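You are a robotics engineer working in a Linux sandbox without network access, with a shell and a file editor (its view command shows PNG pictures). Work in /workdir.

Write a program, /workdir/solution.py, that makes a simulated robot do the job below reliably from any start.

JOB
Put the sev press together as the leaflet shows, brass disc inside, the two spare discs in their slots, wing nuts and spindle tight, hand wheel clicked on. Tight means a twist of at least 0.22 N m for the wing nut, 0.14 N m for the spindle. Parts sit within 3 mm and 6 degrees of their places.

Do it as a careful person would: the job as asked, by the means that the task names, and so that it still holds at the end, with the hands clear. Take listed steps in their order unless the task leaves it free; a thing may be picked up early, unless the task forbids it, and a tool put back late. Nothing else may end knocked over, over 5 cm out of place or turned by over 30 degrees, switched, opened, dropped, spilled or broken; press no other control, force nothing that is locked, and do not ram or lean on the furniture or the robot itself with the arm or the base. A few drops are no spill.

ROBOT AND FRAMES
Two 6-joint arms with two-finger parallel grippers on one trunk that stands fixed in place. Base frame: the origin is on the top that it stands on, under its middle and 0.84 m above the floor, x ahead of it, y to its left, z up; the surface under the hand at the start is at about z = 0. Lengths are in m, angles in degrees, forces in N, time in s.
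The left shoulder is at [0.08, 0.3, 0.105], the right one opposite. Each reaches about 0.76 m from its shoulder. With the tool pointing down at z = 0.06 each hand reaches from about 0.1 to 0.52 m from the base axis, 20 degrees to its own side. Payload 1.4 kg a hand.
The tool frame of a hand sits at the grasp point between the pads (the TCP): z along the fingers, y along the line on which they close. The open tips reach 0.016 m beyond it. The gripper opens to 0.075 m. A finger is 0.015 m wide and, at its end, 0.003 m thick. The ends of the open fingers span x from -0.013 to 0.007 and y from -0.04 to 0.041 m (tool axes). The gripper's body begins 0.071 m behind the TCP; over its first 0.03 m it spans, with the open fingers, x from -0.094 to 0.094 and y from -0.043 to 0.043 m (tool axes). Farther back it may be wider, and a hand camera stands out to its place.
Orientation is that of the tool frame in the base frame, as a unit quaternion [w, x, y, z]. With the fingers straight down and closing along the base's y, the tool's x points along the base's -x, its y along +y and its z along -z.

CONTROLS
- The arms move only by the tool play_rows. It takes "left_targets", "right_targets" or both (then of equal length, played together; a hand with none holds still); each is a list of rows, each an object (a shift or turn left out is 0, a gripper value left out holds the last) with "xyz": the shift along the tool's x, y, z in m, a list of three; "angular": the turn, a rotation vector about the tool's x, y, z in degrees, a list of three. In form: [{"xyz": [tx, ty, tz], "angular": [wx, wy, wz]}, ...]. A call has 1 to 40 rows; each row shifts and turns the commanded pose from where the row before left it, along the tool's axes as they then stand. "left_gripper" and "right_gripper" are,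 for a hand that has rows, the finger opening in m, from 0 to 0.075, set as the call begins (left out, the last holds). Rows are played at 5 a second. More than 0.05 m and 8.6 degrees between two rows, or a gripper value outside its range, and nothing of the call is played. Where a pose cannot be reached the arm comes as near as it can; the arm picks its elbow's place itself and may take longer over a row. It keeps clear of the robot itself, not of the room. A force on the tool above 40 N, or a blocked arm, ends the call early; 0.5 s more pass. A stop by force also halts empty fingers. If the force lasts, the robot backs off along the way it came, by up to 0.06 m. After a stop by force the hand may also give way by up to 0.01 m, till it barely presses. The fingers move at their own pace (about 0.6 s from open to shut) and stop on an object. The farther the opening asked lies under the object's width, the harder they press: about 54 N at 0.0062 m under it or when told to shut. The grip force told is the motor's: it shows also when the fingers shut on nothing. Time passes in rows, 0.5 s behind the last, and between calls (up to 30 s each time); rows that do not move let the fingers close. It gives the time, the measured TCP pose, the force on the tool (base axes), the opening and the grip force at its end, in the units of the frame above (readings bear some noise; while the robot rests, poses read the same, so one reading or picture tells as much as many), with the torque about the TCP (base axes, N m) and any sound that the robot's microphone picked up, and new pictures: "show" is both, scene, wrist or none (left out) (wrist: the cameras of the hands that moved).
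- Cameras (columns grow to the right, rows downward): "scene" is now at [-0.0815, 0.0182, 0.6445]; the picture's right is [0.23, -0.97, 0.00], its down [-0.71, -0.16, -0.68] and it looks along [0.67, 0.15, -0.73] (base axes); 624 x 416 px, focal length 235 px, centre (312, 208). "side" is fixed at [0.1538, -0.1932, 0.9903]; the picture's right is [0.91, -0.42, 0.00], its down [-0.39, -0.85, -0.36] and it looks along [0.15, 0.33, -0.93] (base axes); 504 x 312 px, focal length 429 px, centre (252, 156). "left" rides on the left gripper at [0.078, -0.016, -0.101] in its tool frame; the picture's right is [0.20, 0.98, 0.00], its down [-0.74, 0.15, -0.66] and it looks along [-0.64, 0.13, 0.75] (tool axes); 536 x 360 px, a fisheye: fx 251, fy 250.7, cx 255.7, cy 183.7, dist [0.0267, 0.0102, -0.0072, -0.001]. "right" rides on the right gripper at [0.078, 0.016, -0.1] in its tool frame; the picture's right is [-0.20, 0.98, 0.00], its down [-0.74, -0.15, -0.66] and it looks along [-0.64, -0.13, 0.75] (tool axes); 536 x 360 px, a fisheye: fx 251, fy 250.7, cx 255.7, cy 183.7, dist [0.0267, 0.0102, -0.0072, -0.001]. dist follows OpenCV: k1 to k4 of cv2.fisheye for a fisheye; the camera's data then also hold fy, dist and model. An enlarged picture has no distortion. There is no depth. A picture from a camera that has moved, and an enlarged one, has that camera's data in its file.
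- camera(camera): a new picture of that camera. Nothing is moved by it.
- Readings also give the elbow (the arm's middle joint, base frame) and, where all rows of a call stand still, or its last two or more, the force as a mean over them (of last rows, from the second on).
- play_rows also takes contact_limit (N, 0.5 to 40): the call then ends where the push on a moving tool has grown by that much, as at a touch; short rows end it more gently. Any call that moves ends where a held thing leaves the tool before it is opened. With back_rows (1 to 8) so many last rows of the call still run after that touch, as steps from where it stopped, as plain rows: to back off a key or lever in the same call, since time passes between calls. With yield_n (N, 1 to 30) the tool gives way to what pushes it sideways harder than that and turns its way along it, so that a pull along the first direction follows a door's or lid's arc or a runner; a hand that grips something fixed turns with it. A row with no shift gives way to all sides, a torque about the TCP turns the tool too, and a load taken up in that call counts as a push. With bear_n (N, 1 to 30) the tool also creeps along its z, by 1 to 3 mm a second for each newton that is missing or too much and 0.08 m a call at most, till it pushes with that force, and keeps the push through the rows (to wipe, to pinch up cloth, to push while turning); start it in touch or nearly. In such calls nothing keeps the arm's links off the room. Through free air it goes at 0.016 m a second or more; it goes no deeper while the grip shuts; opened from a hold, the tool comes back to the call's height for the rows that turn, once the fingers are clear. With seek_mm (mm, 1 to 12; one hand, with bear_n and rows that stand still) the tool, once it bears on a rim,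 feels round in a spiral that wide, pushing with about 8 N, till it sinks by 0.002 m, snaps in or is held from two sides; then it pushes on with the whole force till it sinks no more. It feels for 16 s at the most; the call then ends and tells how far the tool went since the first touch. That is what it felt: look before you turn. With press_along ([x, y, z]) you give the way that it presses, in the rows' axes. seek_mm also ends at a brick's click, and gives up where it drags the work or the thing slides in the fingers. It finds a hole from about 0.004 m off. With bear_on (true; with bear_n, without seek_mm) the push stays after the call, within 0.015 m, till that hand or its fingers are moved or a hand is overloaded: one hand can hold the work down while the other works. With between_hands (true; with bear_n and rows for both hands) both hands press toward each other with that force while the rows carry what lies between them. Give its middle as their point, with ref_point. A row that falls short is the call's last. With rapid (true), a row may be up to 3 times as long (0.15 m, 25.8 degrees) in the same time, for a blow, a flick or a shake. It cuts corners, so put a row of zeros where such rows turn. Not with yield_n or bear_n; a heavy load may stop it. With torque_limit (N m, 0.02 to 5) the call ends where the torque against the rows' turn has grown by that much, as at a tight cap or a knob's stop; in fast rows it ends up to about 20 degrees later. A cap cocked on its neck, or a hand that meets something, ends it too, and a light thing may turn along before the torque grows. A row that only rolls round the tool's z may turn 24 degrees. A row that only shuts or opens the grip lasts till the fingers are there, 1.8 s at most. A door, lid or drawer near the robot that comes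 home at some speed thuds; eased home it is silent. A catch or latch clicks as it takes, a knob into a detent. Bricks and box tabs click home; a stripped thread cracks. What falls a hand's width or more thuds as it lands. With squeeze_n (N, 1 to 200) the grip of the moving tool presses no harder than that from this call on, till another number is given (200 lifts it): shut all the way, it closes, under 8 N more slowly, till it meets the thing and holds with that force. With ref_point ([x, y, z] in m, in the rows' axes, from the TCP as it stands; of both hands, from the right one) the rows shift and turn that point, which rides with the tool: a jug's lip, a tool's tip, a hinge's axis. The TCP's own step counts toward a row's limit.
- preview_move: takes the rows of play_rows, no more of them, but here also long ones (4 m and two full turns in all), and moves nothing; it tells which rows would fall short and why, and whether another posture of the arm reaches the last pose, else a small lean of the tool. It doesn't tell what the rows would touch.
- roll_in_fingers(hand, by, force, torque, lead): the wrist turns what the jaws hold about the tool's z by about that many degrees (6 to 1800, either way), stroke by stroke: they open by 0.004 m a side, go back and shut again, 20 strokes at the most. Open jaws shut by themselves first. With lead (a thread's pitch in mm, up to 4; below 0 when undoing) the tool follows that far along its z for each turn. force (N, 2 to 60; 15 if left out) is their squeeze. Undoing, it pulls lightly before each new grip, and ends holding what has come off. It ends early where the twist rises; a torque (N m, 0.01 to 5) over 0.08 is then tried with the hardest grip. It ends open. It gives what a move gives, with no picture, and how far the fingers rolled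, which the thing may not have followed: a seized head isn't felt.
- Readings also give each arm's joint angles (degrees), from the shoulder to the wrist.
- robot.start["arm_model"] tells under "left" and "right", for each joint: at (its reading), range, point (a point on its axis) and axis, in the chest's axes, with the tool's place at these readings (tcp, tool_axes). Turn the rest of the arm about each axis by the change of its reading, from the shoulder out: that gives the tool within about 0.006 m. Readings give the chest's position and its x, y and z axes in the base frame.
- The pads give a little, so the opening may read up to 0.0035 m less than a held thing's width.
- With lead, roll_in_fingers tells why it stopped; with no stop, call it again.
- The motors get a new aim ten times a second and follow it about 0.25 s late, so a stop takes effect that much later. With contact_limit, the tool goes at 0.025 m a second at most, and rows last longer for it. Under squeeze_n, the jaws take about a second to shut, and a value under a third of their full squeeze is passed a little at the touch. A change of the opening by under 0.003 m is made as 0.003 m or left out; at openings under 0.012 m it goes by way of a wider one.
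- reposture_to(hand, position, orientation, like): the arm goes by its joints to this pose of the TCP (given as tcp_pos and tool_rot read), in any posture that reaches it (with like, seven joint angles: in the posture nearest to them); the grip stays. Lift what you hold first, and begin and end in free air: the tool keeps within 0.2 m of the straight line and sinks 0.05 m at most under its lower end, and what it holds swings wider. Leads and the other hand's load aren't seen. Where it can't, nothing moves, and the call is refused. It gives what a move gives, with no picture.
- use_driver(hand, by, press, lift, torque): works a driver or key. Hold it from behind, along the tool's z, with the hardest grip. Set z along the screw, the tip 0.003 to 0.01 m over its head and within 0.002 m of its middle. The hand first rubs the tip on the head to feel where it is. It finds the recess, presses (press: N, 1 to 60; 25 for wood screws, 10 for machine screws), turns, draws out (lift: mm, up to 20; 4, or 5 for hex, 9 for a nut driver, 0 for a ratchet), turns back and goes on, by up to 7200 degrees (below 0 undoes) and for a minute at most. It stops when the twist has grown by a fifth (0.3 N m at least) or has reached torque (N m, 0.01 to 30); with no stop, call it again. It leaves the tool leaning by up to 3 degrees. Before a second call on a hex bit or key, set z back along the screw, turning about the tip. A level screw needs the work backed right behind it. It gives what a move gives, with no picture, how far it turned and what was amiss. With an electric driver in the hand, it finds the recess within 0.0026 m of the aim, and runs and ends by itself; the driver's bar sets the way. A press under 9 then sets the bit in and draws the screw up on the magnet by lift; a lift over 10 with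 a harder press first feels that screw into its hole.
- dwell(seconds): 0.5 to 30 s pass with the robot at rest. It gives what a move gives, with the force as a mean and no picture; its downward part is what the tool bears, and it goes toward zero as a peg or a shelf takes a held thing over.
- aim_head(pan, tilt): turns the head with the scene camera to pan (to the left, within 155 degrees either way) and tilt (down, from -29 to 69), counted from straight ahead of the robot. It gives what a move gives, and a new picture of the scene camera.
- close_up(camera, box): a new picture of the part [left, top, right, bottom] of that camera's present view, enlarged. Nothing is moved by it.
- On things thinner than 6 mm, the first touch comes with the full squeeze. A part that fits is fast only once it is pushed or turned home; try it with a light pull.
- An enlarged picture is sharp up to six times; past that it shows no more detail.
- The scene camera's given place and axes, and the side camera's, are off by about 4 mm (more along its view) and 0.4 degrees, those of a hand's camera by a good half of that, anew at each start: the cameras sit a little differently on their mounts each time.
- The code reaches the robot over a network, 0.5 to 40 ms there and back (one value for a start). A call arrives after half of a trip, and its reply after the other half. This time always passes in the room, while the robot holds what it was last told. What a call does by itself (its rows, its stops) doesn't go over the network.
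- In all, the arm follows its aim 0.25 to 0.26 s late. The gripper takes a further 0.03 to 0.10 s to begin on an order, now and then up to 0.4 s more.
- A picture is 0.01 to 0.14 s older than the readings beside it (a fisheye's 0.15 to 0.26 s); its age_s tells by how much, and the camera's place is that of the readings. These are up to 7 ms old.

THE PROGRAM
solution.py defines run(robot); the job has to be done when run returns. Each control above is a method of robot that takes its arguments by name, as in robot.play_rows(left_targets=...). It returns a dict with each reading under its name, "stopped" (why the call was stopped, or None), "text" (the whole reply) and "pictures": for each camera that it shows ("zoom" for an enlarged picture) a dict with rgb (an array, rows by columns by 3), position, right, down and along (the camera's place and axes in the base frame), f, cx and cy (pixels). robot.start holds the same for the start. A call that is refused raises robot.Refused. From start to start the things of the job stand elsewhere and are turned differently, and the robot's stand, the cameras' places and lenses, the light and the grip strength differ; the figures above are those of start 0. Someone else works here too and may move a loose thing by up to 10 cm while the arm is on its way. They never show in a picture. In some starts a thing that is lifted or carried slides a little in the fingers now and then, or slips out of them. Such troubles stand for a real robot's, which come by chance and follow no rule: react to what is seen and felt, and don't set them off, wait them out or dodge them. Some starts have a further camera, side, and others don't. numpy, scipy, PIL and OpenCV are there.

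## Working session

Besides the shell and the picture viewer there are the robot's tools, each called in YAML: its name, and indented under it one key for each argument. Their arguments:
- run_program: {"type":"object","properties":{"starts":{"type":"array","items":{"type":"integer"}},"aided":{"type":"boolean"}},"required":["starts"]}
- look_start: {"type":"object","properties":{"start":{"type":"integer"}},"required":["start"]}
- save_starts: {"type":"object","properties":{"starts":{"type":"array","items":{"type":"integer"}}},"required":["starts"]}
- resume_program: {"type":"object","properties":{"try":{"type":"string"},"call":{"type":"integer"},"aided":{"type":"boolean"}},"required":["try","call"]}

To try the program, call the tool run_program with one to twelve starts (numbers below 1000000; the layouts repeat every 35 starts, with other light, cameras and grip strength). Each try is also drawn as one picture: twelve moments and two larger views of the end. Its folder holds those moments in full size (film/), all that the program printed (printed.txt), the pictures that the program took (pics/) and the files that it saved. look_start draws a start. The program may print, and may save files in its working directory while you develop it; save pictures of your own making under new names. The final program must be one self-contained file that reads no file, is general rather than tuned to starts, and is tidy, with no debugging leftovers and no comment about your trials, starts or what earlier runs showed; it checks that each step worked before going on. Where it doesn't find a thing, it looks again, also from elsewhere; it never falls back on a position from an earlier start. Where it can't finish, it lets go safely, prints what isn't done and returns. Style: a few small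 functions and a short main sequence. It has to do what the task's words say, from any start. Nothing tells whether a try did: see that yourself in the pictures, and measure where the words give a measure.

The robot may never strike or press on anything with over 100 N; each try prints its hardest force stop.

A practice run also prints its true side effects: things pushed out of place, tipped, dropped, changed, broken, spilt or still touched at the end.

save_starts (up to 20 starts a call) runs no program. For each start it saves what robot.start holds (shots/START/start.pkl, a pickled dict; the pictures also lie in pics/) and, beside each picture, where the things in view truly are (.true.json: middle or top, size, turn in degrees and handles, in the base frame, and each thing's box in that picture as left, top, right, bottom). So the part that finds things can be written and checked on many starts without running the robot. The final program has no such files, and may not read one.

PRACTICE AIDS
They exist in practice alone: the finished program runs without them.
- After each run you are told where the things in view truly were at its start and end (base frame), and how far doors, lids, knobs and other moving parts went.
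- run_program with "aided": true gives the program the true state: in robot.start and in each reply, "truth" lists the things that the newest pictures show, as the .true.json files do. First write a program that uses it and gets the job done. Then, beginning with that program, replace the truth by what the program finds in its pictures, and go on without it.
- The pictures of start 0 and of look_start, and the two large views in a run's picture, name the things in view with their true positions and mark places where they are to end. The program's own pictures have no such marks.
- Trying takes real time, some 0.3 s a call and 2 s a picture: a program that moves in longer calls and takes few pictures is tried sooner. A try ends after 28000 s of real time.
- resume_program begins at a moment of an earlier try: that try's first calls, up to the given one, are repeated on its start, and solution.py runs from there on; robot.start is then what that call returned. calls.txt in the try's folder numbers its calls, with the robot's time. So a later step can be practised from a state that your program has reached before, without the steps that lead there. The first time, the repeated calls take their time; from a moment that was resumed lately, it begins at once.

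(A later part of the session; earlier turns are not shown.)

```bash
cd /workdir; sed -n 255,300p skills.py; cat dbg.py; cat build.py; cat judge.py
```

```text
    scene, opening, hand.seat = hand.scene, min(grip.width + 16, 75), seat
    scene.doubt(name, STANDING)
    hand.travel(above(scene.pose(name) @ same @ grip.tool, 45), opening)
    see(hand, name)
    hand.move(above(scene.pose(name) @ same @ grip.tool, 12), step=12, rest=1)
    see(hand, name)
    hand.approach(scene.pose(name) @ same @ grip.tool, [grip.spot], 0.7, 0.7)
    hand.play([], width=0, rest=4, squeeze_n=grip.squeeze)
    if not 0.5 * grip.width < hand.width < grip.width + 2.5:
        hand.play([], width=opening, rest=2)
        raise Trouble(f'the fingers have missed the {name}')
    hand.held, hand.grip, hand.taken_at = name, grip, scene.pose(name) @ same
    held = inv(hand.pose) @ hand.taken_at
    held[1, 3] -= apply(held, grip.point)[1]
    scene.put(name, 'tool', held, np.array([0.4, 0.3, 0.4, 0.7, 1.5, 1]) * (1 if grip is grip_of(name) else 3), grip.axes)
    hand.look(spot_on(scene, name))


def release(hand, parent):
    """Stops pressing, opens the fingers a little and draws them up."""
    scene, name = hand.scene, hand.held
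    hand.move(hand.pose, touching=True)
    scene.put(name, parent, inv(scene.pose(parent)) @ scene.pose(name), MOVED)
    hand.held = None
    hand.play([], width=hand.grip.width + 8, rest=2, touching=True)
    hand.move(above(hand.pose, 25), step=8, rest=1)


def set_down(hand, place):
    scene, name = hand.scene, hand.held
    hand.travel(raised(place @ inv(scene.local[name]), 45))
    hand.look(spot_on(scene, name))
    for height in (28, 14, 1):
        hand.approach(raised(place @ inv(scene.local[name]), height), [scene.local[name][:3, 3]])
    hand.move(raised(hand.pose, -3), touching=True)
    release(hand, 'mat')
    scene.put(name, 'mat', inv(scene.pose('mat')) @ place, MOVED)


def free_places(scene, name):
    """Poses of a part, lying as it does but turned about the upright, on free ground of the mat."""
    ground, chance = Obstacles(scene, 0, 20, without=[name]), np.random.default_rng(0)
    surface, middle = cloud(scene.shape[name]), (scene.pose(name) @ middle_of(kind_of(name)))[:3, 3]
    for _ in range(600):
        spot = apply(scene.pose('mat'), (chance.uniform(-140, 0), chance.uniform(-80, 280), 0))
        pose = frame(spot, (0, 0, chance.uniform(0, 360))) @ frame(-middle) @ scene.pose(name)
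# development helpers: overlays, truth comparison, saving state
import pickle, time, sys, os
import hand as H
import skills as K
from skills import *
from mont import mont
np.set_printoptions(precision=2,suppress=True,linewidth=200)
N=[0]; T0=time.time(); CUR=[None]
def overlay(scene,pic,names=None):
    im=pic.data['rgb'][...,::-1].copy(); im=cv2.convertScaleAbs(im,alpha=max(1,95/im.mean()))
    view=inv(scene.pose('camera'))
    for n,(P,_) in scene.visible_edges(pic,names or list(k for k in scene.shape if k!='fingers'),5).items():
        for u,v in (pic.project(apply(view@scene.pose(n),P))-.5).round().astype(int): im[v,u]=(255,0,255)
    return im
def rel(scene,name,to='base'):
    E=inv(scene.pose(to))@scene.pose(name); return np.r_[E[:3,3],turn_of(E)]
def vec(E): return np.r_[E[:3,3],turn_of(E)]
def state(hand,skip=('before',)):
    return pickle.dumps({k:v for k,v in vars(hand).items() if k not in('robot','seen','reply',*skip)})
def log(*a): print(*a,file=open('trace.txt','a'))
def fmt(v,n=1): return '['+' '.join(f'{x:.{n}f}' for x in v)+']'
_look=Hand.look; _play=Hand.play
def look(self,*a,**k):
    before=state(self); p0=self.pose; f=_look(self,*a,**k); N[0]+=1; os.makedirs('ov',exist_ok=True); S=self.scene; n=CUR[0]
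    pickle.dump(dict(before=before,pics=[p.data for p in self.seen],kw=k),open(f'ov/{N[0]:03d}.pkl','wb'))
    who=sys._getframe(1).f_code.co_name; who=sys._getframe(2).f_code.co_name if who in('see','look_at_seat','fit_at','seated') else who
    print(f"look {N[0]} {who} t={self.reply['time']:.0f} d={vec(inv(p0)@self.pose)}",' '.join(f'{n[:3]+n[-2:]}:{v*100:.0f}' for n,v in sorted(f.items())),file=open('looks.txt','a'))
    if n: log(f"   look {N[0]} {who} {n} fit {f.get(n,0):.2f} base {f.get('base',0):.2f} at {fmt(rel(S,n))}", f"inhand {fmt(np.r_[apply(S.local[n],K.grip_of(n).point)-K.grip_of(n).spot,turn_of(S.local[n]@K.grip_of(n).tool)])}" if S.parent[n]=='tool' else '')
    return f
def play(self,poses,width=None,rest=0,**k):
    st='RAISED'
    try: st=_play(self,poses,width,rest,**k)
    finally:
        S=self.scene; r=self.reply; n=self.held or 'tool'
        who=sys._getframe(1).f_code.co_name; who=sys._getframe(2).f_code.co_name if who in('move','swing') else who
        log(f"#{self.robot.n} t{r['time']:.0f} {who} n{len(poses)} {n} {fmt(rel(S,n))} miss {fmt((self.pose-poses[-1])[:3,3]) if len(poses) else ''} w{self.width:.1f}/{r['left_grip_force']:.0f} F{fmt(r['left_wrist_force'])} Tz{r['left_wrist_torque'][2]}",(st or '')[:60],r['stopped'] if st=='RAISED' else '',r.get('heard',''))
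    if st and 'torque grew' not in st: print('STOP',self.robot.n,st[:90])
    return st
class Proxy:
    def __init__(s,r,n=0): s.r=r; s.n=n; s.truth=None; s.start=r.start; s.Refused=r.Refused
    def __getattr__(s,k):
        def f(**a):
            s.n+=1; r=getattr(s.r,k)(**a)
            if r.get('truth') and k=='camera': s.truth=r['truth']
            return r
        return f
def checkpoint(h,name):
    CUR[0]=name.replace('rel_',''); pickle.dump((h.robot.n,N[0],state(h,())),open(f'ck_{name}.pkl','wb')); log('=====',name,h.robot.n,f'real {time.time()-T0:.0f}')
def restore(robot,path):
    n,N[0],st=pickle.load(open(path,'rb')); h=Hand.__new__(Hand); h.lost=set(); h.before={}; vars(h).update(pickle.loads(st)); h.robot=Proxy(robot,n); h.reply=robot.start
    for k in HOLDERS: h.scene.shape[k]=SHAPES[HOLDERS[k][0]]
    return h
_persist=K.persist
def persist(h,name):
    checkpoint(h,name); _persist(h,name); line=f"{name} #{h.robot.n} t{h.reply['time']:.0f} {fmt(rel(h.scene,name))} {h.fits.get(name,0):.2f}"; log('DONE',line)
    if h.robot.truth: log('TRUTH',[(t['name'],t['centre'],t['foot_top_z'],t['tilt']) for t in h.robot.truth if t.get('tilt')])
_release=K.release
def release(h,parent):
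    if h.held=='piston': checkpoint(h,'rel_piston')
    _release(h,parent)
def install():
    K.release=release; Hand.look=look; Hand.play=play; K.persist=persist
def go(robot,FROM=None,FIRST='bowl',LAST='wheel'):
    install()
    if not FROM and LAST=='wheel': return K.run(Proxy(robot))
    if FROM: h=restore(robot,f'/workdir/runs/{FROM}/ck_{FIRST}.pkl')
    else: h=Hand(Proxy(robot)); find_kit(h); gauge_camera(h); survey(h)
    L=list(SEATS)
    try:
        for n in L[L.index(FIRST):L.index(LAST)+1]: persist(h,n)
    except Trouble as t: return print('FAILED',n,t)
    checkpoint(h,L[min(L.index(LAST)+1,14)])
import re,sys
core=open('core.py').read()
rest=[re.sub(r'^from \w+ import \*\n','',open(f).read(),flags=re.M).strip('\n') for f in ('hand.py','skills.py')]
text=core.rstrip('\n')+'\n\n\n'+'\n\n\n'.join(rest)+'\n'
open(sys.argv[1] if len(sys.argv)>1 else 'solution.py','w').write(text)
print(len(text.splitlines()),'lines')
# summary of a batch from its folders
import sys,glob,re
for d in sorted(glob.glob(f'runs/{sys.argv[1]}_*')):
    print(d,open(d+'/printed.txt').read().replace('\n',' | ')[:400])
```

```bash
cd /workdir; cat core.py
```

```text
"""Puts the sev press together with the left arm, guided by its hand camera.

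Lengths are in mm and angles in degrees. Every part has a model of its edges.
One Kalman filter fits these models to the pictures; it tracks the parts
together with the errors of the joint readings and of the camera's mount.
"""
from contextlib import suppress
from copy import copy, deepcopy
from itertools import islice, product

import cv2
import numpy as np
from numpy.linalg import inv, norm
from scipy.spatial import ConvexHull


class Trouble(Exception):
    """A step did not work."""


class Slip(Trouble):
    """The fingers have lost their part."""


# ---------------------------------------------------------------- geometry

def frame(xyz=(0, 0, 0), turn=(0, 0, 0)):
    pose = np.eye(4)
    pose[:3, :3] = cv2.Rodrigues(np.radians(np.array(turn, float)))[0]
    pose[:3, 3] = xyz
    return pose


def turn_of(pose):
    rot = pose[:3, :3]
    axis = np.array([rot[2, 1] - rot[1, 2], rot[0, 2] - rot[2, 0], rot[1, 0] - rot[0, 1]])
    return np.degrees(np.arctan2(norm(axis), np.trace(rot) - 1)) * axis / (norm(axis) + 1e-15)


def yaw_of(pose):
    return np.degrees(np.arctan2(pose[1, 0], pose[0, 0]))


def spin(yaw):
    return frame(turn=(0, 0, yaw))


def raised(pose, height):
    return frame((0, 0, height)) @ pose


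def apply(pose, points):
    return np.asarray(points) @ pose[:3, :3].T + pose[:3, 3]


def adjoint(pose):
    """Maps a small motion in a pose's own axes to a motion of the room."""
    rot = pose[:3, :3]
    return np.block([[rot, np.radians(np.cross(pose[:3, 3], rot.T).T)], [np.zeros((3, 3)), rot]])


def apart(a, b):
    return norm((a - b)[:3, 3]) + 2 * norm(turn_of(inv(a) @ b))


def between(start, goal, step, angle=8.0):
    """Evenly spaced poses after start, up to goal."""
    shift, turn = goal[:3, 3] - start[:3, 3], turn_of(inv(start) @ goal)
    count = int(max(1, np.ceil(norm(shift) / step), np.ceil(norm(turn) / angle)))
    return [frame(shift * k / count) @ start @ frame(turn=turn * k / count) for k in range(1, count + 1)]


def circle(radius, x=0, y=0, corners=32):
    angles = np.arange(corners) * 2 * np.pi / corners
    return np.c_[x + radius * np.cos(angles), y + radius * np.sin(angles)]


def rect(x0, x1, y0, y1):
    return np.array([[x1, y1], [x0, y1], [x0, y0], [x1, y0]], float)


def at_height(outline, z):
    return np.c_[outline, np.full(len(outline), z)]


def planes_of(points):
    return np.unique(ConvexHull(points).equations.round(6), axis=0)


class Solid:
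    """A convex prism with holes. Edges: t top, b bottom, s sides, h rims of holes."""

    def __init__(self, outline, z0, z1, holes=(), top=None, pose=np.eye(4), edges='tbsh'):
        self.low = apply(pose, at_height(outline, z0))
        self.high = apply(pose, at_height(outline if top is None else top, z1))
        self.corners = np.r_[self.low, self.high]
        self.centre = self.corners.mean(0)
        self.radius = norm(self.corners - self.centre, axis=1).max()
        self.planes = planes_of(self.corners)
        taper = 1 if top is None else norm(outline) / norm(top)
        self.holes = [planes_of(apply(pose, np.r_[at_height(h * taper, z0 - 1), at_height(h, z1 + 1)])) for h in holes]
        rims = [apply(pose, at_height(h, z1)) for h in holes]
        self.loops = [self.high] * ('t' in edges) + [self.low] * ('b' in edges) + rims * ('h' in edges)
        self.sides = 's' in edges

    def segments(self, eye):
        found = [np.stack([loop, np.roll(loop, -1, 0)], 1) for loop in self.loops]
        normal = np.cross(np.roll(self.low, -1, 0) - self.low, self.high - self.low)
        normal /= norm(normal, axis=1)[:, None]
        facing = ((eye - self.low) * normal).sum(1) > 0
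        shown = (facing != np.roll(facing, 1)) | ((normal * np.roll(normal, 1, 0)).sum(1) < 0.5)
        return np.concatenate(found + [np.stack([self.low, self.high], 1)[shown & self.sides]])

    def hides(self, points, eye):
        length = norm(eye - points, axis=1)
        ray = (eye - points) / length[:, None]
        near = norm(np.cross(ray, self.centre - eye), axis=1) < self.radius

        def crossing(planes):
            slope = ray[near] @ planes[:, :3].T
            slope[np.abs(slope) < 1e-9] = 1e-9
            t = -(points[near] @ planes[:, :3].T + planes[:, 3]) / slope
            return np.where(slope < 0, t, 0).max(1).clip(0), np.minimum(np.where(slope > 0, t, 1e9).min(1), length[near])

        enter, leave = crossing(self.planes)
        depth = leave - enter
        for a, b in map(crossing, self.holes):
            depth = depth - (np.minimum(leave, b) - np.maximum(enter, a)).clip(0)
        near[near] = depth > 0.3
        return near


class Wire:
    """A line of edges that hides nothing."""

    def __init__(self, points):
        self.corners = np.array(points, float)

    def segments(self, eye):
        return np.stack([self.corners[:-1], self.corners[1:]], 1)

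    def hides(self, points, eye):
        return np.zeros(len(points), bool)


# ------------------------------------------------------- shapes of the kit

def tube(radius, z0, z1, bore=0, y=0, corners=32, **options):
    return Solid(circle(radius, 0, y, corners), z0, z1, [circle(bore, 0, y)] if bore else [], **options)


def lozenge(half_width, half_end):
    points = np.concatenate([circle(12, s * (half_width - 12), 0, 24) for s in (1, -1)]
                            + [circle(5, s * (half_end - 5), t * 71, 16) for s in (1, -1) for t in (1, -1)])
    return points[ConvexHull(points).vertices]


def gripper_shape(width):
    cuts = [(14.5, -5, 2.5), (-1, -18, 5), (-13, -29, 7.2), (-48, -58, 22), (-62, -75, 28)]
    solids = [Solid(rect(-94, 6, -43, 43), -92, -68, edges=''), Solid(circle(31, -44, 0, 12), -200, -92, edges='')]
    for side in (1, -1):
        layers = [rect(far, 7.3, *sorted([side * width / 2, side * (width / 2 + thick)])) for _, far, thick in cuts]
        solids += [Solid(layers[k + 1], cuts[k + 1][0], cuts[k][0], top=layers[k], edges='') for k in range(4)]
        solids.append(Solid(rect(-94, 22, *sorted([side * width / 2, side * (width / 2 + 28)])), -72, -62, edges=''))
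    return solids


def finger_outline(width):
    line = np.array([(-46.13, 1.93, -31.82), (-18.29, 0, -0.87), (-4.72, 0, 15.03), (6.95, -0.28, 14.19),
                     (6.99, 2.52, 14.1), (7.35, 7.11, -12.99), (7.1, 20.78, -45.02)])
    return [Wire((line + (0, width / 2, 0)) * (1, side, 1)) for side in (1, -1)]


POST_Y = 62
UPRIGHT = frame(turn=(90, 0, 0))
WING = np.array([(6, 1.1), (10.8, 2.6), (17.2, 11.3), (17.2, 16.1), (16.1, 19.8), (9.7, 19.8), (6, 10.8)])
SHAPES = {
    'mat': [Solid(rect(-165, 154.4, -109.8, 337.2), 0, 6.3, edges='t')],
    'base': [Solid(rect(-65.2, 49.2, -84.8, 84.8), 10.4, 20.1, edges='tb'), tube(33.75, 22, 24, 31.75, edges='tbh')]
    + [tube(5.47, 22, 154.1, y=y, edges='ts') for y in (POST_Y, -POST_Y)]
    + [tube(2.93, 154.1, 175.6, y=y, edges='ts') for y in (POST_Y, -POST_Y)]
    + [Solid(rect(-54.1, -43.9, y - 26.2, y + 26.2), 22, 34.8, [rect(-51.9, -46.1, y - 24.2, y + 24.2)])
       for y in (32, -32)],
    'bowl': [Solid(circle(30.1), 2.2, 26.3, [circle(35.2)], top=circle(36.05), edges='tbs'), tube(28.85, 0, 3.1, edges='t')],
    'disc': [tube(25.5, -1.5, 1.5, pose=raised(UPRIGHT, 25.5))],
    'spacer': [tube(9.88, 0.9, 50, 6.15)],
    'cradle': [Solid(lozenge(31.1, 14.2), 0.2, 5.6, [circle(20.1), circle(6.3, 0, POST_Y), circle(6.3, 0, -POST_Y)]),
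               tube(29.76, 5.6, 18.5, 26.4)],
    'brass disc': [tube(25.42, 0, 3)],
    'ring': [tube(25.5, 0.7, 3.9, 21.4)],
    'barrel': [tube(25.48, 0, 69, 22.2)],
    'piston': [tube(20.95, 1.2, 14.1), tube(7.02, 14.1, 53.9)],
    'bridge': [Solid(lozenge(27.85, 13.9), 0, 7.5, [circle(3.8, 0, POST_Y), circle(3.8, 0, -POST_Y)]),
               tube(12.65, 7.5, 17.5, 6.7)],
    'nut': [tube(7.28, 0, 10.8, 3.7)] + [Solid(WING, -1.6, 1.6, pose=spin(a) @ UPRIGHT) for a in (0, 180)],
    'spindle': [tube(6, 0, 29.3, edges=''), tube(13.84, 29.3, 47.3, corners=12), tube(4.9, 47.3, 59.5)],
    'wheel': [Solid(circle(1, corners=48) * (22.5 + 1.1 * np.cos(np.arange(48) * np.pi / 3))[:, None], 9.75, 21.2),
              tube(10, 0, 9.75, edges='bs')],
}


# ---------------------------------------------------------------- pictures

class Picture:
    def __init__(self, data):
        self.data, self.focal = data, data['f']
        rgb = data['rgb'].astype(np.float32)
        self.image = cv2.GaussianBlur(rgb * (100 / rgb.mean()), (0, 0), 0.7)
        self.size = np.array(rgb.shape[1::-1])
        u, _, vt = np.linalg.svd(np.array([data['right'], data['down'], data['along']]).T)
        self.pose = frame(np.array(data['position']) * 1000)
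        self.pose[:3, :3] = u @ vt
        soft = cv2.GaussianBlur(self.image, (0, 0), 1.2)
        slope = (cv2.Sobel(soft, -1, 1, 0) + 1j * cv2.Sobel(soft, -1, 0, 1)) / 8
        self.grain = np.pad((slope ** 2).sum(2) / ((np.abs(slope) ** 2).sum(2) + 10), 1)

    def project(self, points):
        """Pixels of points that are given in the camera's axes."""
        data, flat, depth = self.data, points[..., :2], points[..., 2]
        if data.get('model') == 'fisheye':
            radius = norm(flat, axis=-1) + 1e-9
            angle = np.arctan2(radius, depth)
            scale = angle * np.polyval([*data['dist'][::-1], 1], angle ** 2) / radius
        else:
            scale = 1 / np.maximum(depth, 1)
        return flat * scale[..., None] * (self.focal, data.get('fy', self.focal)) + (data['cx'], data['cy'])

    def rays(self):
        """The direction of each pixel of a fisheye picture."""
        flat = (np.dstack(np.meshgrid(*map(np.arange, self.size))) + 0.5 - (self.data['cx'], self.data['cy'])) / self.focal
        radius, angles = norm(flat, axis=2, keepdims=True) + 1e-9, np.linspace(0, 1.5, 99)
        angle = np.interp(radius, angles * np.polyval([*self.data['dist'][::-1], 1], angles ** 2), angles)
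        return np.dstack([flat * np.sin(angle) / radius, np.cos(angle)])

    def shows(self, points):
        pixels = self.project(points)
        inside = ((pixels > 4) & (pixels < self.size - 5)).all(-1)
        return inside & (points[..., 2] > 0.5 * norm(points, axis=-1))

    def normals(self, points, tangents):
        along = self.project(points + 0.1 * tangents) - self.project(points)
        return np.c_[-along[:, 1], along[:, 0]] / (norm(along, axis=1)[:, None] + 1e-12)

    def nearest_edges(self, pixels, normals, reach):
        """How far along each normal an edge lies, and how clear that edge is (0 to 1)."""
        steps = np.arange(-int(2 * reach) - 3, int(2 * reach) + 4)
        line = pixels[:, None] + steps[:, None] * normals[:, None] - 0.5
        aside = normals[:, None, ::-1] * (-1.5, 1.5)
        profile = sum(cv2.remap(self.image, (line + k * aside).astype(np.float32), None, cv2.INTER_LINEAR,
                                borderMode=cv2.BORDER_REPLICATE) for k in (-1, 0, 1)) / 3
        slope = norm(profile[:, 2:] - profile[:, :-2], axis=2) / 2
        a, b, c, steps = slope[:, :-2], slope[:, 1:-1], slope[:, 2:], steps[2:-2]
        merit = np.where((b >= a) & (b > c), np.sqrt(b), 0) * np.exp(-0.5 * (steps / reach) ** 2)
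        best = np.arange(len(pixels)), merit.argmax(1)
        a, b, c = a[best], b[best], c[best]
        offset = steps[best[1]] + np.clip(0.5 * (a - c) / np.minimum(a - 2 * b + c, -1e-6), -0.5, 0.5)
        return offset, np.clip((b - 2) / 8, 0, 1) * (merit[best] > 0)

    def agreement(self, placings, normals):
        """For each placing of a model's edge points: how well the picture's edges run with them."""
        pixels = (self.project(placings) + 1).clip(0, self.size + 1).astype(int)
        return (self.grain[pixels[..., 1], pixels[..., 0]] * (normals @ (1, -1j)) ** 2).real.mean(-1)


def edge_points(picture, shape, pose, gap=4):
    """Points and tangents, in the shape's axes, of its edges as seen with it at pose in the camera's axes."""
    ends = np.concatenate([solid.segments(inv(pose)[:3, 3]) for solid in shape])
    run = ends[:, 1] - ends[:, 0]
    length = norm(run, axis=1)
    share = length * picture.focal / norm(apply(pose, ends.mean(1)), axis=1) / gap
    total = np.r_[0, np.cumsum(share)]
    marks = np.arange(0.5, total[-1])
    k = np.searchsorted(total, marks) - 1
    points = ends[k, 0] + ((marks - total[k]) / share[k])[:, None] * run[k]
    shown = picture.shows(apply(pose, points))
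    return points[shown], (run[k] / length[k, None])[shown]


def unhidden(points, bodies):
    """Which points (camera's axes) none of the bodies hides."""
    free = np.ones(len(points), bool)
    for shape, pose in bodies:
        local, eye = apply(inv(pose), points), inv(pose)[:3, 3]
        for solid in shape:
            free &= ~solid.hides(local, eye)
    return free


# --------------------------------------------------------------------- arm

JOINT_STIFFNESS = np.radians([80, 80, 80, 10, 10, 10]) * 1000


class Kinematics:
    def __init__(self, start):
        model, joints = start['arm_model']['left'], [0, 1, 3, 4, 5, 6]
        chest = np.array(start['chest position'])
        self.home, self.range = np.array(model['at'])[joints], np.array(model['range'])[joints]
        self.points = (np.array(model['point'])[joints] + chest) * 1000
        self.axes = np.array([axis / norm(axis) for axis in np.array(model['axis'])[joints]])
        u, _, vt = np.linalg.svd(np.array(model['tool_axes']).T)
        self.tool = frame((np.array(model['tcp']) + chest) * 1000)
        self.tool[:3, :3] = u @ vt

    def forward(self, angles):
        """The tool's pose, the room motion per degree of each joint, and the joints' places."""
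        pose, points, axes = np.eye(4), [], []
        for point, axis, angle in zip(self.points, self.axes, angles - self.home):
            points.append(apply(pose, point))
            axes.append(pose[:3, :3] @ axis)
            joint = frame(turn=axis * angle)
            joint[:3, 3] = point - joint[:3, :3] @ point
            pose = pose @ joint
        return pose @ self.tool, np.c_[np.radians(np.cross(points, axes)), axes].T, np.array(points)

    def motors(self, angles):
        """The middles of the elbow and of the two motors that stand out at the wrist."""
        _, motions, points = self.forward(angles)
        return np.array([points[2], points[3], points[4] + 40 * motions[3:, 4]])

    def pressing(self, angles, point, force):
        """The aim at which the soft arm, stopped at these angles, presses straight down on a point."""
        motions = self.forward(angles)[1]
        lever = np.degrees(motions[2]) + np.cross(motions[3:].T, point)[:, 2]
        return self.forward(angles - force * lever / JOINT_STIFFNESS)[0]

    def inverse(self, goal, angles=None):
        """Joint angles for a pose, or None."""
        angles = self.home if angles is None else angles
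        for _ in range(40):
            pose, motions, _ = self.forward(angles)
            miss = inv(pose) @ goal
            miss = np.r_[miss[:3, 3], turn_of(miss)]
            if np.abs(miss).max() < 1e-3:
                return angles
            step = np.linalg.lstsq(inv(adjoint(pose)) @ motions, miss, rcond=1e-4)[0]
            angles = angles + step * min(1, 20 / np.abs(step).max())
        return None


def read_pose(reply):
    w, *axis = reply['left_tool_rot']
    turn = np.degrees(2 * np.arctan2(norm(axis), w)) * np.array(axis) / norm(axis)
    return frame(np.array(reply['left_tcp_pos']) * 1000, turn)


# ------------------------------------------------------------------- scene

class Scene:
    """Poses of everything, each in the axes of its parent, with their joint uncertainty."""

    def __init__(self, kinematics, names):
        self.kinematics = kinematics
        self.slots = {name: slice(6 * k, 6 * k + 6) for k, name in enumerate(['joints', 'tool', 'camera', 'fingers', *names])}
        self.cov = 1e-4 * np.eye(6 * len(self.slots))
        self.shape, self.parent, self.local, self.wall = {}, {}, {}, None
        self.angles, self.offsets = kinematics.home, np.zeros(6)
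        self.doubt('joints', (0.7, 1, 1.5, 2.5, 2.5, 2.5))
        self.put('tool', 'joints', np.eye(4), (0.3,) * 6)
        self.put('fingers', 'tool', np.eye(4), (0.01,) * 6)

    def doubt(self, name, sigma, axes=np.eye(4)):
        """Adds to the uncertainty of one entry, along axes that ride with it."""
        spread = adjoint(axes) * sigma
        self.cov[self.slots[name], self.slots[name]] += spread @ spread.T

    def put(self, name, parent, local, sigma, axes=np.eye(4)):
        self.parent[name], self.local[name] = parent, local
        self.cov[self.slots[name]], self.cov[:, self.slots[name]] = 0, 0
        self.doubt(name, sigma, axes)

    def chain(self, name):
        """A pose in the room, and how it moves with each entry of the state."""
        if name in (None, 'joints'):
            pose, moves = np.eye(4), np.zeros((6, len(self.cov)))
            if name:
                pose, moves[:, :6], _ = self.kinematics.forward(self.angles + self.offsets)
            return pose, moves
        pose, moves = self.chain(self.parent[name])
        pose = pose @ self.local[name]
        moves[:, self.slots[name]] = adjoint(pose)
        return pose, moves

    def pose(self, name):
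        return self.chain(name)[0]

    def shift(self, step):
        self.offsets = self.offsets + step[:6]
        for name in self.local:
            self.local[name] = self.local[name] @ frame(*step[self.slots[name]].reshape(2, 3))

    def visible_edges(self, picture, names, gap=4):
        """Per body: the points and tangents of the edges that should show."""
        view = inv(self.pose('camera'))
        poses = {name: view @ self.pose(name) for name in self.shape}
        found = {name: edge_points(picture, self.shape[name], poses[name], gap) for name in names}
        points = np.concatenate([apply(poses[name], found[name][0]) for name in names])
        free = unhidden(points, [(self.shape[name], poses[name]) for name in self.shape])
        free = np.split(free, np.cumsum([len(found[name][0]) for name in names]))
        return {name: (found[name][0][ok], found[name][1][ok]) for name, ok in zip(names, free) if ok.sum() > 5}

    def measure(self, picture, edges, reach):
        """Per body: the misses of its edge points, their clarity, spread and dependence on the state."""
        camera, camera_moves = self.chain('camera')
        for name, (points, tangents) in edges.items():
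            pose, moves = self.chain(name)
            relative = inv(camera) @ pose
            seen = apply(relative, points)
            pixels, normals = picture.project(seen), picture.normals(seen, tangents @ relative[:3, :3].T)
            miss, clear = picture.nearest_edges(pixels, normals, reach)
            slope = np.stack([((picture.project(seen + e) - pixels) * normals).sum(1) for e in np.eye(3) / 100], 1) * 100
            rows = np.c_[slope, np.radians(np.cross(seen, slope))]
            spread = np.hypot(0.6, 0.15 * norm(slope, axis=1))
            yield name, miss, clear, spread, rows @ adjoint(inv(camera)) @ (moves - camera_moves)

    def update(self, pictures, names, reaches):
        """Fits the bodies' edges to pictures from one viewpoint, the enlarged ones in the last four rounds.

        Returns how well each body fits (0 to 1).
        """
        prior, total, edges = inv(self.cov), np.zeros(len(self.cov)), []
        for left, reach in enumerate(reaches, -len(reaches)):
            if left % 4 == 0 or not edges:
                edges = [self.visible_edges(picture, names) for picture in (pictures if left >= -4 else pictures[:1])]
            found = [(*body, reach * np.sqrt(picture.focal / 250)) for picture, seen in zip(pictures, edges)
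                     for body in self.measure(picture, seen, reach * np.sqrt(picture.focal / 250))]
            if not found:
                return {}
            owner, width = (np.concatenate([[body[k]] * len(body[1]) for body in found]) for k in (0, 5))
            miss, clear, spread, rows = (np.concatenate([body[k] for body in found]) for k in (1, 2, 3, 4))
            step = np.zeros(len(total))
            for narrow in (1, 0.6, 0.4, 0.4):
                weight = clear / (1 + ((miss - rows @ step) / (narrow * width)) ** 2) ** 2 / (6 * spread ** 2)
                information = (rows.T * weight) @ rows + prior
                step = np.linalg.solve(information, (rows.T * weight) @ miss - prior @ total)
            self.shift(step)
            total += step
        self.cov = inv(information)
        self.cov = (self.cov + self.cov.T) / 2
        fits = clear * np.exp(-0.5 * ((miss - rows @ step) / (1.3 * spread)) ** 2)
        return {str(name): fits[owner == name].mean() for name in set(owner)}

    def slides(self, picture, name, axes):
        """Likely poses of a held part that has slid along x and z or swung about y of the axes of its grip."""
        pose = inv(self.pose('camera')) @ self.pose(name) @ axes
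        shifts = np.mgrid[-9:9:25j, :1, -9:9:25j].reshape(3, -1).T
        for points, tangents in self.visible_edges(picture, [name]).values():
            points = apply(inv(axes), points)
            normals = picture.normals(apply(pose, points), tangents @ (pose @ inv(axes))[:3, :3].T)
            for turn in product([0], np.linspace(-18, 18, 25), range(-12, 13, 4)):
                scores = picture.agreement(apply(pose @ frame(turn=turn), points) + (shifts @ pose[:3, :3].T)[:, None], normals)
                scores -= 0.005 * (norm(shifts, axis=1) + norm(turn) / 2)
                yield scores.max(), self.local[name] @ axes @ frame(shifts[scores.argmax()], turn) @ inv(axes)

    def aim_camera(self, picture, names, span):
        """Finds the camera's direction roughly, within span degrees."""
        camera, moves = self.chain('camera')
        edges = [(inv(camera) @ self.pose(name), *seen) for name, seen in self.visible_edges(picture, names, 8).items()]
        points = np.concatenate([apply(pose, points) for pose, points, _ in edges])
        normals = picture.normals(points, np.concatenate([tangents @ pose[:3, :3].T for pose, _, tangents in edges]))
        steps = np.arange(-span, span + 0.1, 0.7)
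        turns = np.stack(np.meshgrid(steps, steps, steps[::2]), -1).reshape(-1, 3)
        scores = [picture.agreement(points - np.cross(np.radians(some)[:, None], points), normals)
                  for some in np.array_split(turns, 20)]
        rows = camera[:3, :3].T @ moves[3:]
        gain = self.cov @ rows.T @ inv(rows @ self.cov @ rows.T + 0.5 * np.eye(3))
        self.shift(gain @ turns[np.concatenate(scores).argmax()])


def own_edges(picture, shape, seen):
    """Points (camera's axes) and normals of the edges that a shape alone would show."""
    points, tangents = edge_points(picture, shape, seen, 3)
    free = unhidden(apply(seen, points), [(shape, seen)])
    points = apply(seen, points[free])
    return points, picture.normals(points, tangents[free] @ seen[:3, :3].T)


def search(picture, camera, shape, centre, span, yaws, step=2.0):
    """The best fit of an upright shape, as (score, pose), for each yaw and each tile within span of a pose."""
    count = np.ceil(span / step / 20 - 0.5)
    tiles, grid = np.arange(-count, count + 1) * 20 * step, np.mgrid[-10:11, -10:11, :1].reshape(3, -1).T * step
    for x, y, yaw in product(tiles, tiles, yaws):
        pose = frame((x, y, 0)) @ centre @ spin(yaw)
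        points, normals = own_edges(picture, shape, inv(camera) @ pose)
        if len(points) > 12:
            skip = 1 + len(points) // 150
            scores = picture.agreement(points[::skip] + (grid @ camera[:3, :3])[:, None], normals[::skip])
            yield scores.max(), frame(grid[scores.argmax()]) @ pose


def best_of(found, count, gap=36):
    """The poses of the best fits that differ clearly from each other."""
    poses = []
    for _, pose in sorted(found, key=lambda fit: -fit[0]):
        if len(poses) < count and all(apart(pose, other) > gap for other in poses):
            poses.append(pose)
    return poses


class Changes:
    """What is new in a picture of the hand camera. Each picture comes with its camera's pose over the mat."""

    def __init__(self, picture, camera, earlier, earlier_camera, fingers):
        self.picture, self.camera, rays = picture, camera, picture.rays()
        self.rays = rays @ camera[:3, :3].T
        pixels = earlier.project(apply(inv(earlier_camera), self.on_level(self.rays, 15))) - 0.5
        old = cv2.remap(earlier.image, pixels.astype(np.float32), None, cv2.INTER_LINEAR)
        old, new = (light - 0.8 * light.mean(2, keepdims=True) for light in np.log([old + 15, picture.image + 15]))
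        excess = norm(np.maximum(cv2.erode(old, None) - new, new - cv2.dilate(old, None)).clip(0), axis=2)
        hidden = ~unhidden(500 * rays.reshape(-1, 3), [fingers]).reshape(excess.shape)
        hidden |= ((pixels < 2) | (pixels > picture.size - 3)).any(2) | (rays[..., 2] < 0.5)
        self.gain = ((excess - 0.12) / 0.15).clip(-0.4, 1) * (1 - cv2.dilate(np.float32(hidden), None, iterations=8))
        self.grain = picture.grain[1:-1, 1:-1] * cv2.dilate(np.float32(self.gain > 0), None, iterations=4)

    def on_level(self, rays, height):
        return self.camera[:3, 3] + rays * (self.camera[2, 3] - height) / np.maximum(-rays[..., 2:], 0.1)

    def spots(self, near, count):
        """The directions of the largest changed patches, of those near a point rather than far ones."""
        weight = cv2.GaussianBlur(self.gain.clip(0), (0, 0), 12)
        ground = self.on_level(self.rays, 15)
        for _ in range(count):
            peak = np.unravel_index((weight * np.exp(-norm(ground - near, axis=2) / 120)).argmax(), weight.shape)
            if weight[peak] > 0.02:
                yield self.rays[peak]
            weight = weight * (norm(ground - ground[peak], axis=2) > 40)

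    def match(self, shape, surface, pose):
        """Shifts a shape to where it best covers the change and follows its edges. Returns (score, pose)."""
        picture, seen = self.picture, inv(self.camera) @ pose
        points, normals = own_edges(picture, shape, seen)
        shifts = np.mgrid[-20:21:2, -20:21:2, :1].reshape(3, -1).T
        middle = apply(seen, surface.mean(0))
        moves = picture.project(middle + shifts @ self.camera[:3, :3]) - picture.project(middle)
        cells = np.unique(picture.project(apply(seen, surface)) // 4, axis=0) * 4 + 2

        def read(image, pixels):
            pixels = (pixels + moves[:, None]).clip(0, picture.size - 1).astype(int)
            return image[pixels[..., 1], pixels[..., 0]]

        scores = read(self.gain, cells).sum(1) + 1.5 * (read(self.grain, picture.project(points)) @ (normals @ (1, -1j)) ** 2).real
        return scores.max(), frame(shifts[scores.argmax()]) @ pose
```

```bash
cd /workdir; cat t47.py; ls runs | tail -40 | tr '\n' ' '
```

```text
import glob,re,collections,numpy as np
D=collections.defaultdict(list)
for f in glob.glob('runs/02[89]_*/trace.txt')+glob.glob('runs/03[378]_*/trace.txt'):
    for l in open(f):
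        m=re.match(r'\s+look (\d+) (\w+) (.*) fit ([\d.]+) ',l)
        if m:
            who={'pick':'grasp','insert':'carry','bring':'carry','dip':'carry'}.get(m[2],m[2])
            if who=='grasp' and 'inhand' not in l: who='see'
            D[m[3].split()[-1] if 'brass' not in m[3] else 'brass',who].append((float(m[4]),f[5:-10]+':'+m[1]))
for n in sorted({k[0] for k in D}):
    print(n.ljust(8),*[f"{w}: {np.round(np.percentile([v[0] for v in D[n,w]],[0,3,10,50])*100).astype(int)}" for w in ('see','grasp','carry','check_seat','follow_screw') if D[n,w]])
    print('     low checks',sorted(D[n,'check_seat'])[:3])
```

```bash
cd /workdir; python t47.py; grep -n -A22 "===== star disc" runs/038_start33/trace.txt | cut -c1-200
```

```text
barrel   see: [73 75 79 83] grasp: [69 69 74 76] carry: [77 79 82 85] check_seat: [78 83 86 90]
     low checks [(0.78, '037_start5:72'), (0.85, '038_start30:81'), (0.85, '038_start34:69')]
bowl     see: [59 69 81 86] grasp: [72 75 79 87] carry: [86 88 89 91] check_seat: [53 79 81 86]
     low checks [(0.53, '029_start7:11'), (0.8, '029_start25:11'), (0.81, '029_start20:12')]
brass    see: [46 66 69 76] grasp: [92 92 93 95] carry: [85 88 90 94] check_seat: [29 35 47 82]
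     low checks [(0.29, '028_start16:53'), (0.36, '029_start27:54'), (0.42, '038_start29:53')]
bridge   see: [76 76 79 82] grasp: [79 80 82 84] carry: [31 32 36 81] check_seat: [15 29 75 79]
     low checks [(0.15, '038_start31:87'), (0.34, '038_start31:89'), (0.75, '028_start6:82')]
cradle   see: [45 48 77 84] grasp: [65 73 76 80] carry: [70 71 75 77] check_seat: [76 77 79 81]
     low checks [(0.76, '029_start20:48'), (0.77, '037_start9:37'), (0.78, '038_start32:54')]
disc     see: [75 76 78 82] grasp: [73 75 77 81] carry: [62 67 74 90] check_seat: [36 38 65 71]
     low checks [(0.36, '038_start31:25'), (0.36, '038_start32:32'), (0.38, '038_start37:18')]
nut      see: [55 59 62 65] grasp: [60 65 67 73] carry: [72 73 74 78] follow_screw: [34 45 69 74]
     low checks []
piston   see: [76 77 78 80] grasp: [75 76 77 78] carry: [82 83 83 85] check_seat: [78 82 88 94]
     low checks [(0.78, '038_start33:75'), (0.84, '029_start21:75'), (0.86, '028_start11:74')]
ring     see: [89 89 91 92] grasp: [38 62 76 91] carry: [37 70 87 90] check_seat: [37 47 51 65]
     low checks [(0.37, '029_start23:60'), (0.5, '029_start25:67'), (0.51, '028_start13:69')]
spacer   see: [64 70 73 80] grasp: [59 71 78 83] carry: [61 66 73 79] check_seat: [72 76 79 83]
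     low checks [(0.72, '037_start1:23'), (0.73, '029_start20:41'), (0.75, '029_start26:39')]
spindle  see: [16 64 67 72] grasp: [64 64 65 68] carry: [67 68 70 72] follow_screw: [25 29 33 70]
     low checks []
wheel    see: [69 70 75 88] grasp: [52 52 54 61] carry: [15 19 47 55] check_seat: [56 59 64 68]
     low checks [(0.56, '038_start34:183'), (0.63, '028_start6:182'), (0.65, '033_start27:182')]
42:===== star disc 54 real 80
43-#55 t49 travel n14 tool [-99.6 138.5 182.8 29.8 166.3 -2.6] miss [0.4 -1.2 2.8] w20.4/0 F[0.8 -0.2 1.2] Tz0.03   
44-   look 13 view_from star disc fit 0.45 base 0.64 at [42.0 134.9 8.1 0.0 -0.0 0.0] 
45-#57 t52 travel n6 tool [40.9 137.0 98.1 0.1 -179.5 -0.2] miss [-1.2 2.0 -3.0] w20.4/0 F[-0.7 0.3 -0.4] Tz-0.03   
46-   look 14 grasp star disc fit 0.81 base 0.63 at [41.8 135.0 8.1 0.0 -0.0 -0.1] 
47-#60 t53 grasp n3 tool [41.8 135.3 70.6 -0.1 179.9 0.3] miss [0.1 0.3 2.5] w20.4/0 F[-2.2 0.2 -0.4] Tz0.0   
48-   look 15 grasp star disc fit 0.79 base 0.63 at [41.7 135.1 8.1 0.0 -0.0 -0.0] 
49-#63 t54 approach n1 tool [41.7 135.5 61.8 -0.7 179.9 0.1] miss [-0.0 0.4 -0.3] w20.4/0 F[0.1 -0.4 0.5] Tz-0.02   
50-#64 t55 approach n1 tool [41.0 134.5 58.0 -0.9 179.9 0.1] miss [-0.6 -0.6 -0.4] w20.4/0 F[-2.7 0.3 -0.5] Tz-0.04   
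51-#65 t56 approach n1 tool [41.2 134.5 56.8 -0.5 179.8 -0.4] miss [-0.3 -0.5 -0.0] w20.4/0 F[-1.2 -0.1 0.9] Tz0.04   
52-#66 t58 grasp n0 tool [41.0 134.4 56.9 0.0 179.9 -0.4] miss  w2.3/31 F[0.7 0.9 2.2] Tz0.0   
53-   look 16 grasp star disc fit 0.82 base 0.59 at [41.9 135.4 7.9 0.4 -0.3 0.8] inhand [-0.7 0.3 0.6 -0.6 -0.3 -0.8]
54-#69 t59 bring n4 star disc [43.2 135.2 48.8 0.6 0.1 0.8] miss [1.6 0.0 -4.1] w2.3/31 F[-1.2 0.9 -0.6] Tz0.04   
55-#70 t64 travel n15 star disc [-50.5 31.0 50.0 1.4 -2.0 -89.8] miss [-1.5 -0.8 2.0] w2.3/30 F[-0.8 0.8 -1.1] Tz-0.01   
56-   look 17 bring star disc fit 0.94 base 0.72 at [-51.2 31.4 50.5 1.0 -1.4 -90.2] inhand [-0.6 0.0 0.4 0.1 -0.2 -0.3]
57-#74 t65 approach n1 star disc [-49.3 31.2 48.5 1.0 -1.5 -90.3] miss [-0.1 -0.7 1.9] w2.3/32 F[-0.7 1.3 0.0] Tz0.02   
58-#75 t66 approach n1 star disc [-48.8 31.9 45.2 1.5 -1.7 -90.0] miss [0.1 0.1 -0.6] w2.3/31 F[1.3 -0.4 0.2] Tz-0.02   
59-#76 t66 approach n1 star disc [-49.0 32.0 44.8 1.4 -1.6 -90.0] miss [0.2 0.1 0.3] w2.3/31 F[-0.7 0.9 0.1] Tz-0.02   
60-#77 t67 insert n1 star disc [-49.4 32.0 42.8 1.4 -1.6 -90.0] miss [-0.3 0.1 -0.2] w2.3/32 F[0.9 0.6 -0.3] Tz-0.02   
61-   look 18 insert star disc fit 0.93 base 0.75 at [-49.6 31.8 42.6 1.4 -1.4 -90.1] inhand [-0.5 -0.0 0.2 0.1 -0.2 -0.2]
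62-#81 t68 approach n1 star disc [-48.5 31.1 39.1 1.5 -1.5 -90.0] miss [0.5 -0.8 -0.1] w2.3/32 F[0.1 -0.1 0.5] Tz0.01   
63-#82 t69 approach n1 star disc [-50.1 32.6 36.6 1.4 -1.2 -90.0] miss [-1.1 0.6 -1.3] w2.3/32 F[-0.9 -0.1 -0.4] Tz-0.01   
64-#83 t70 approach n1 star disc [-49.8 32.5 36.8 1.4 -1.2 -90.0] miss [-0.8 0.4 0.2] w2.3/31 F[-0.1 0.8 -0.4] Tz-0.01   
```

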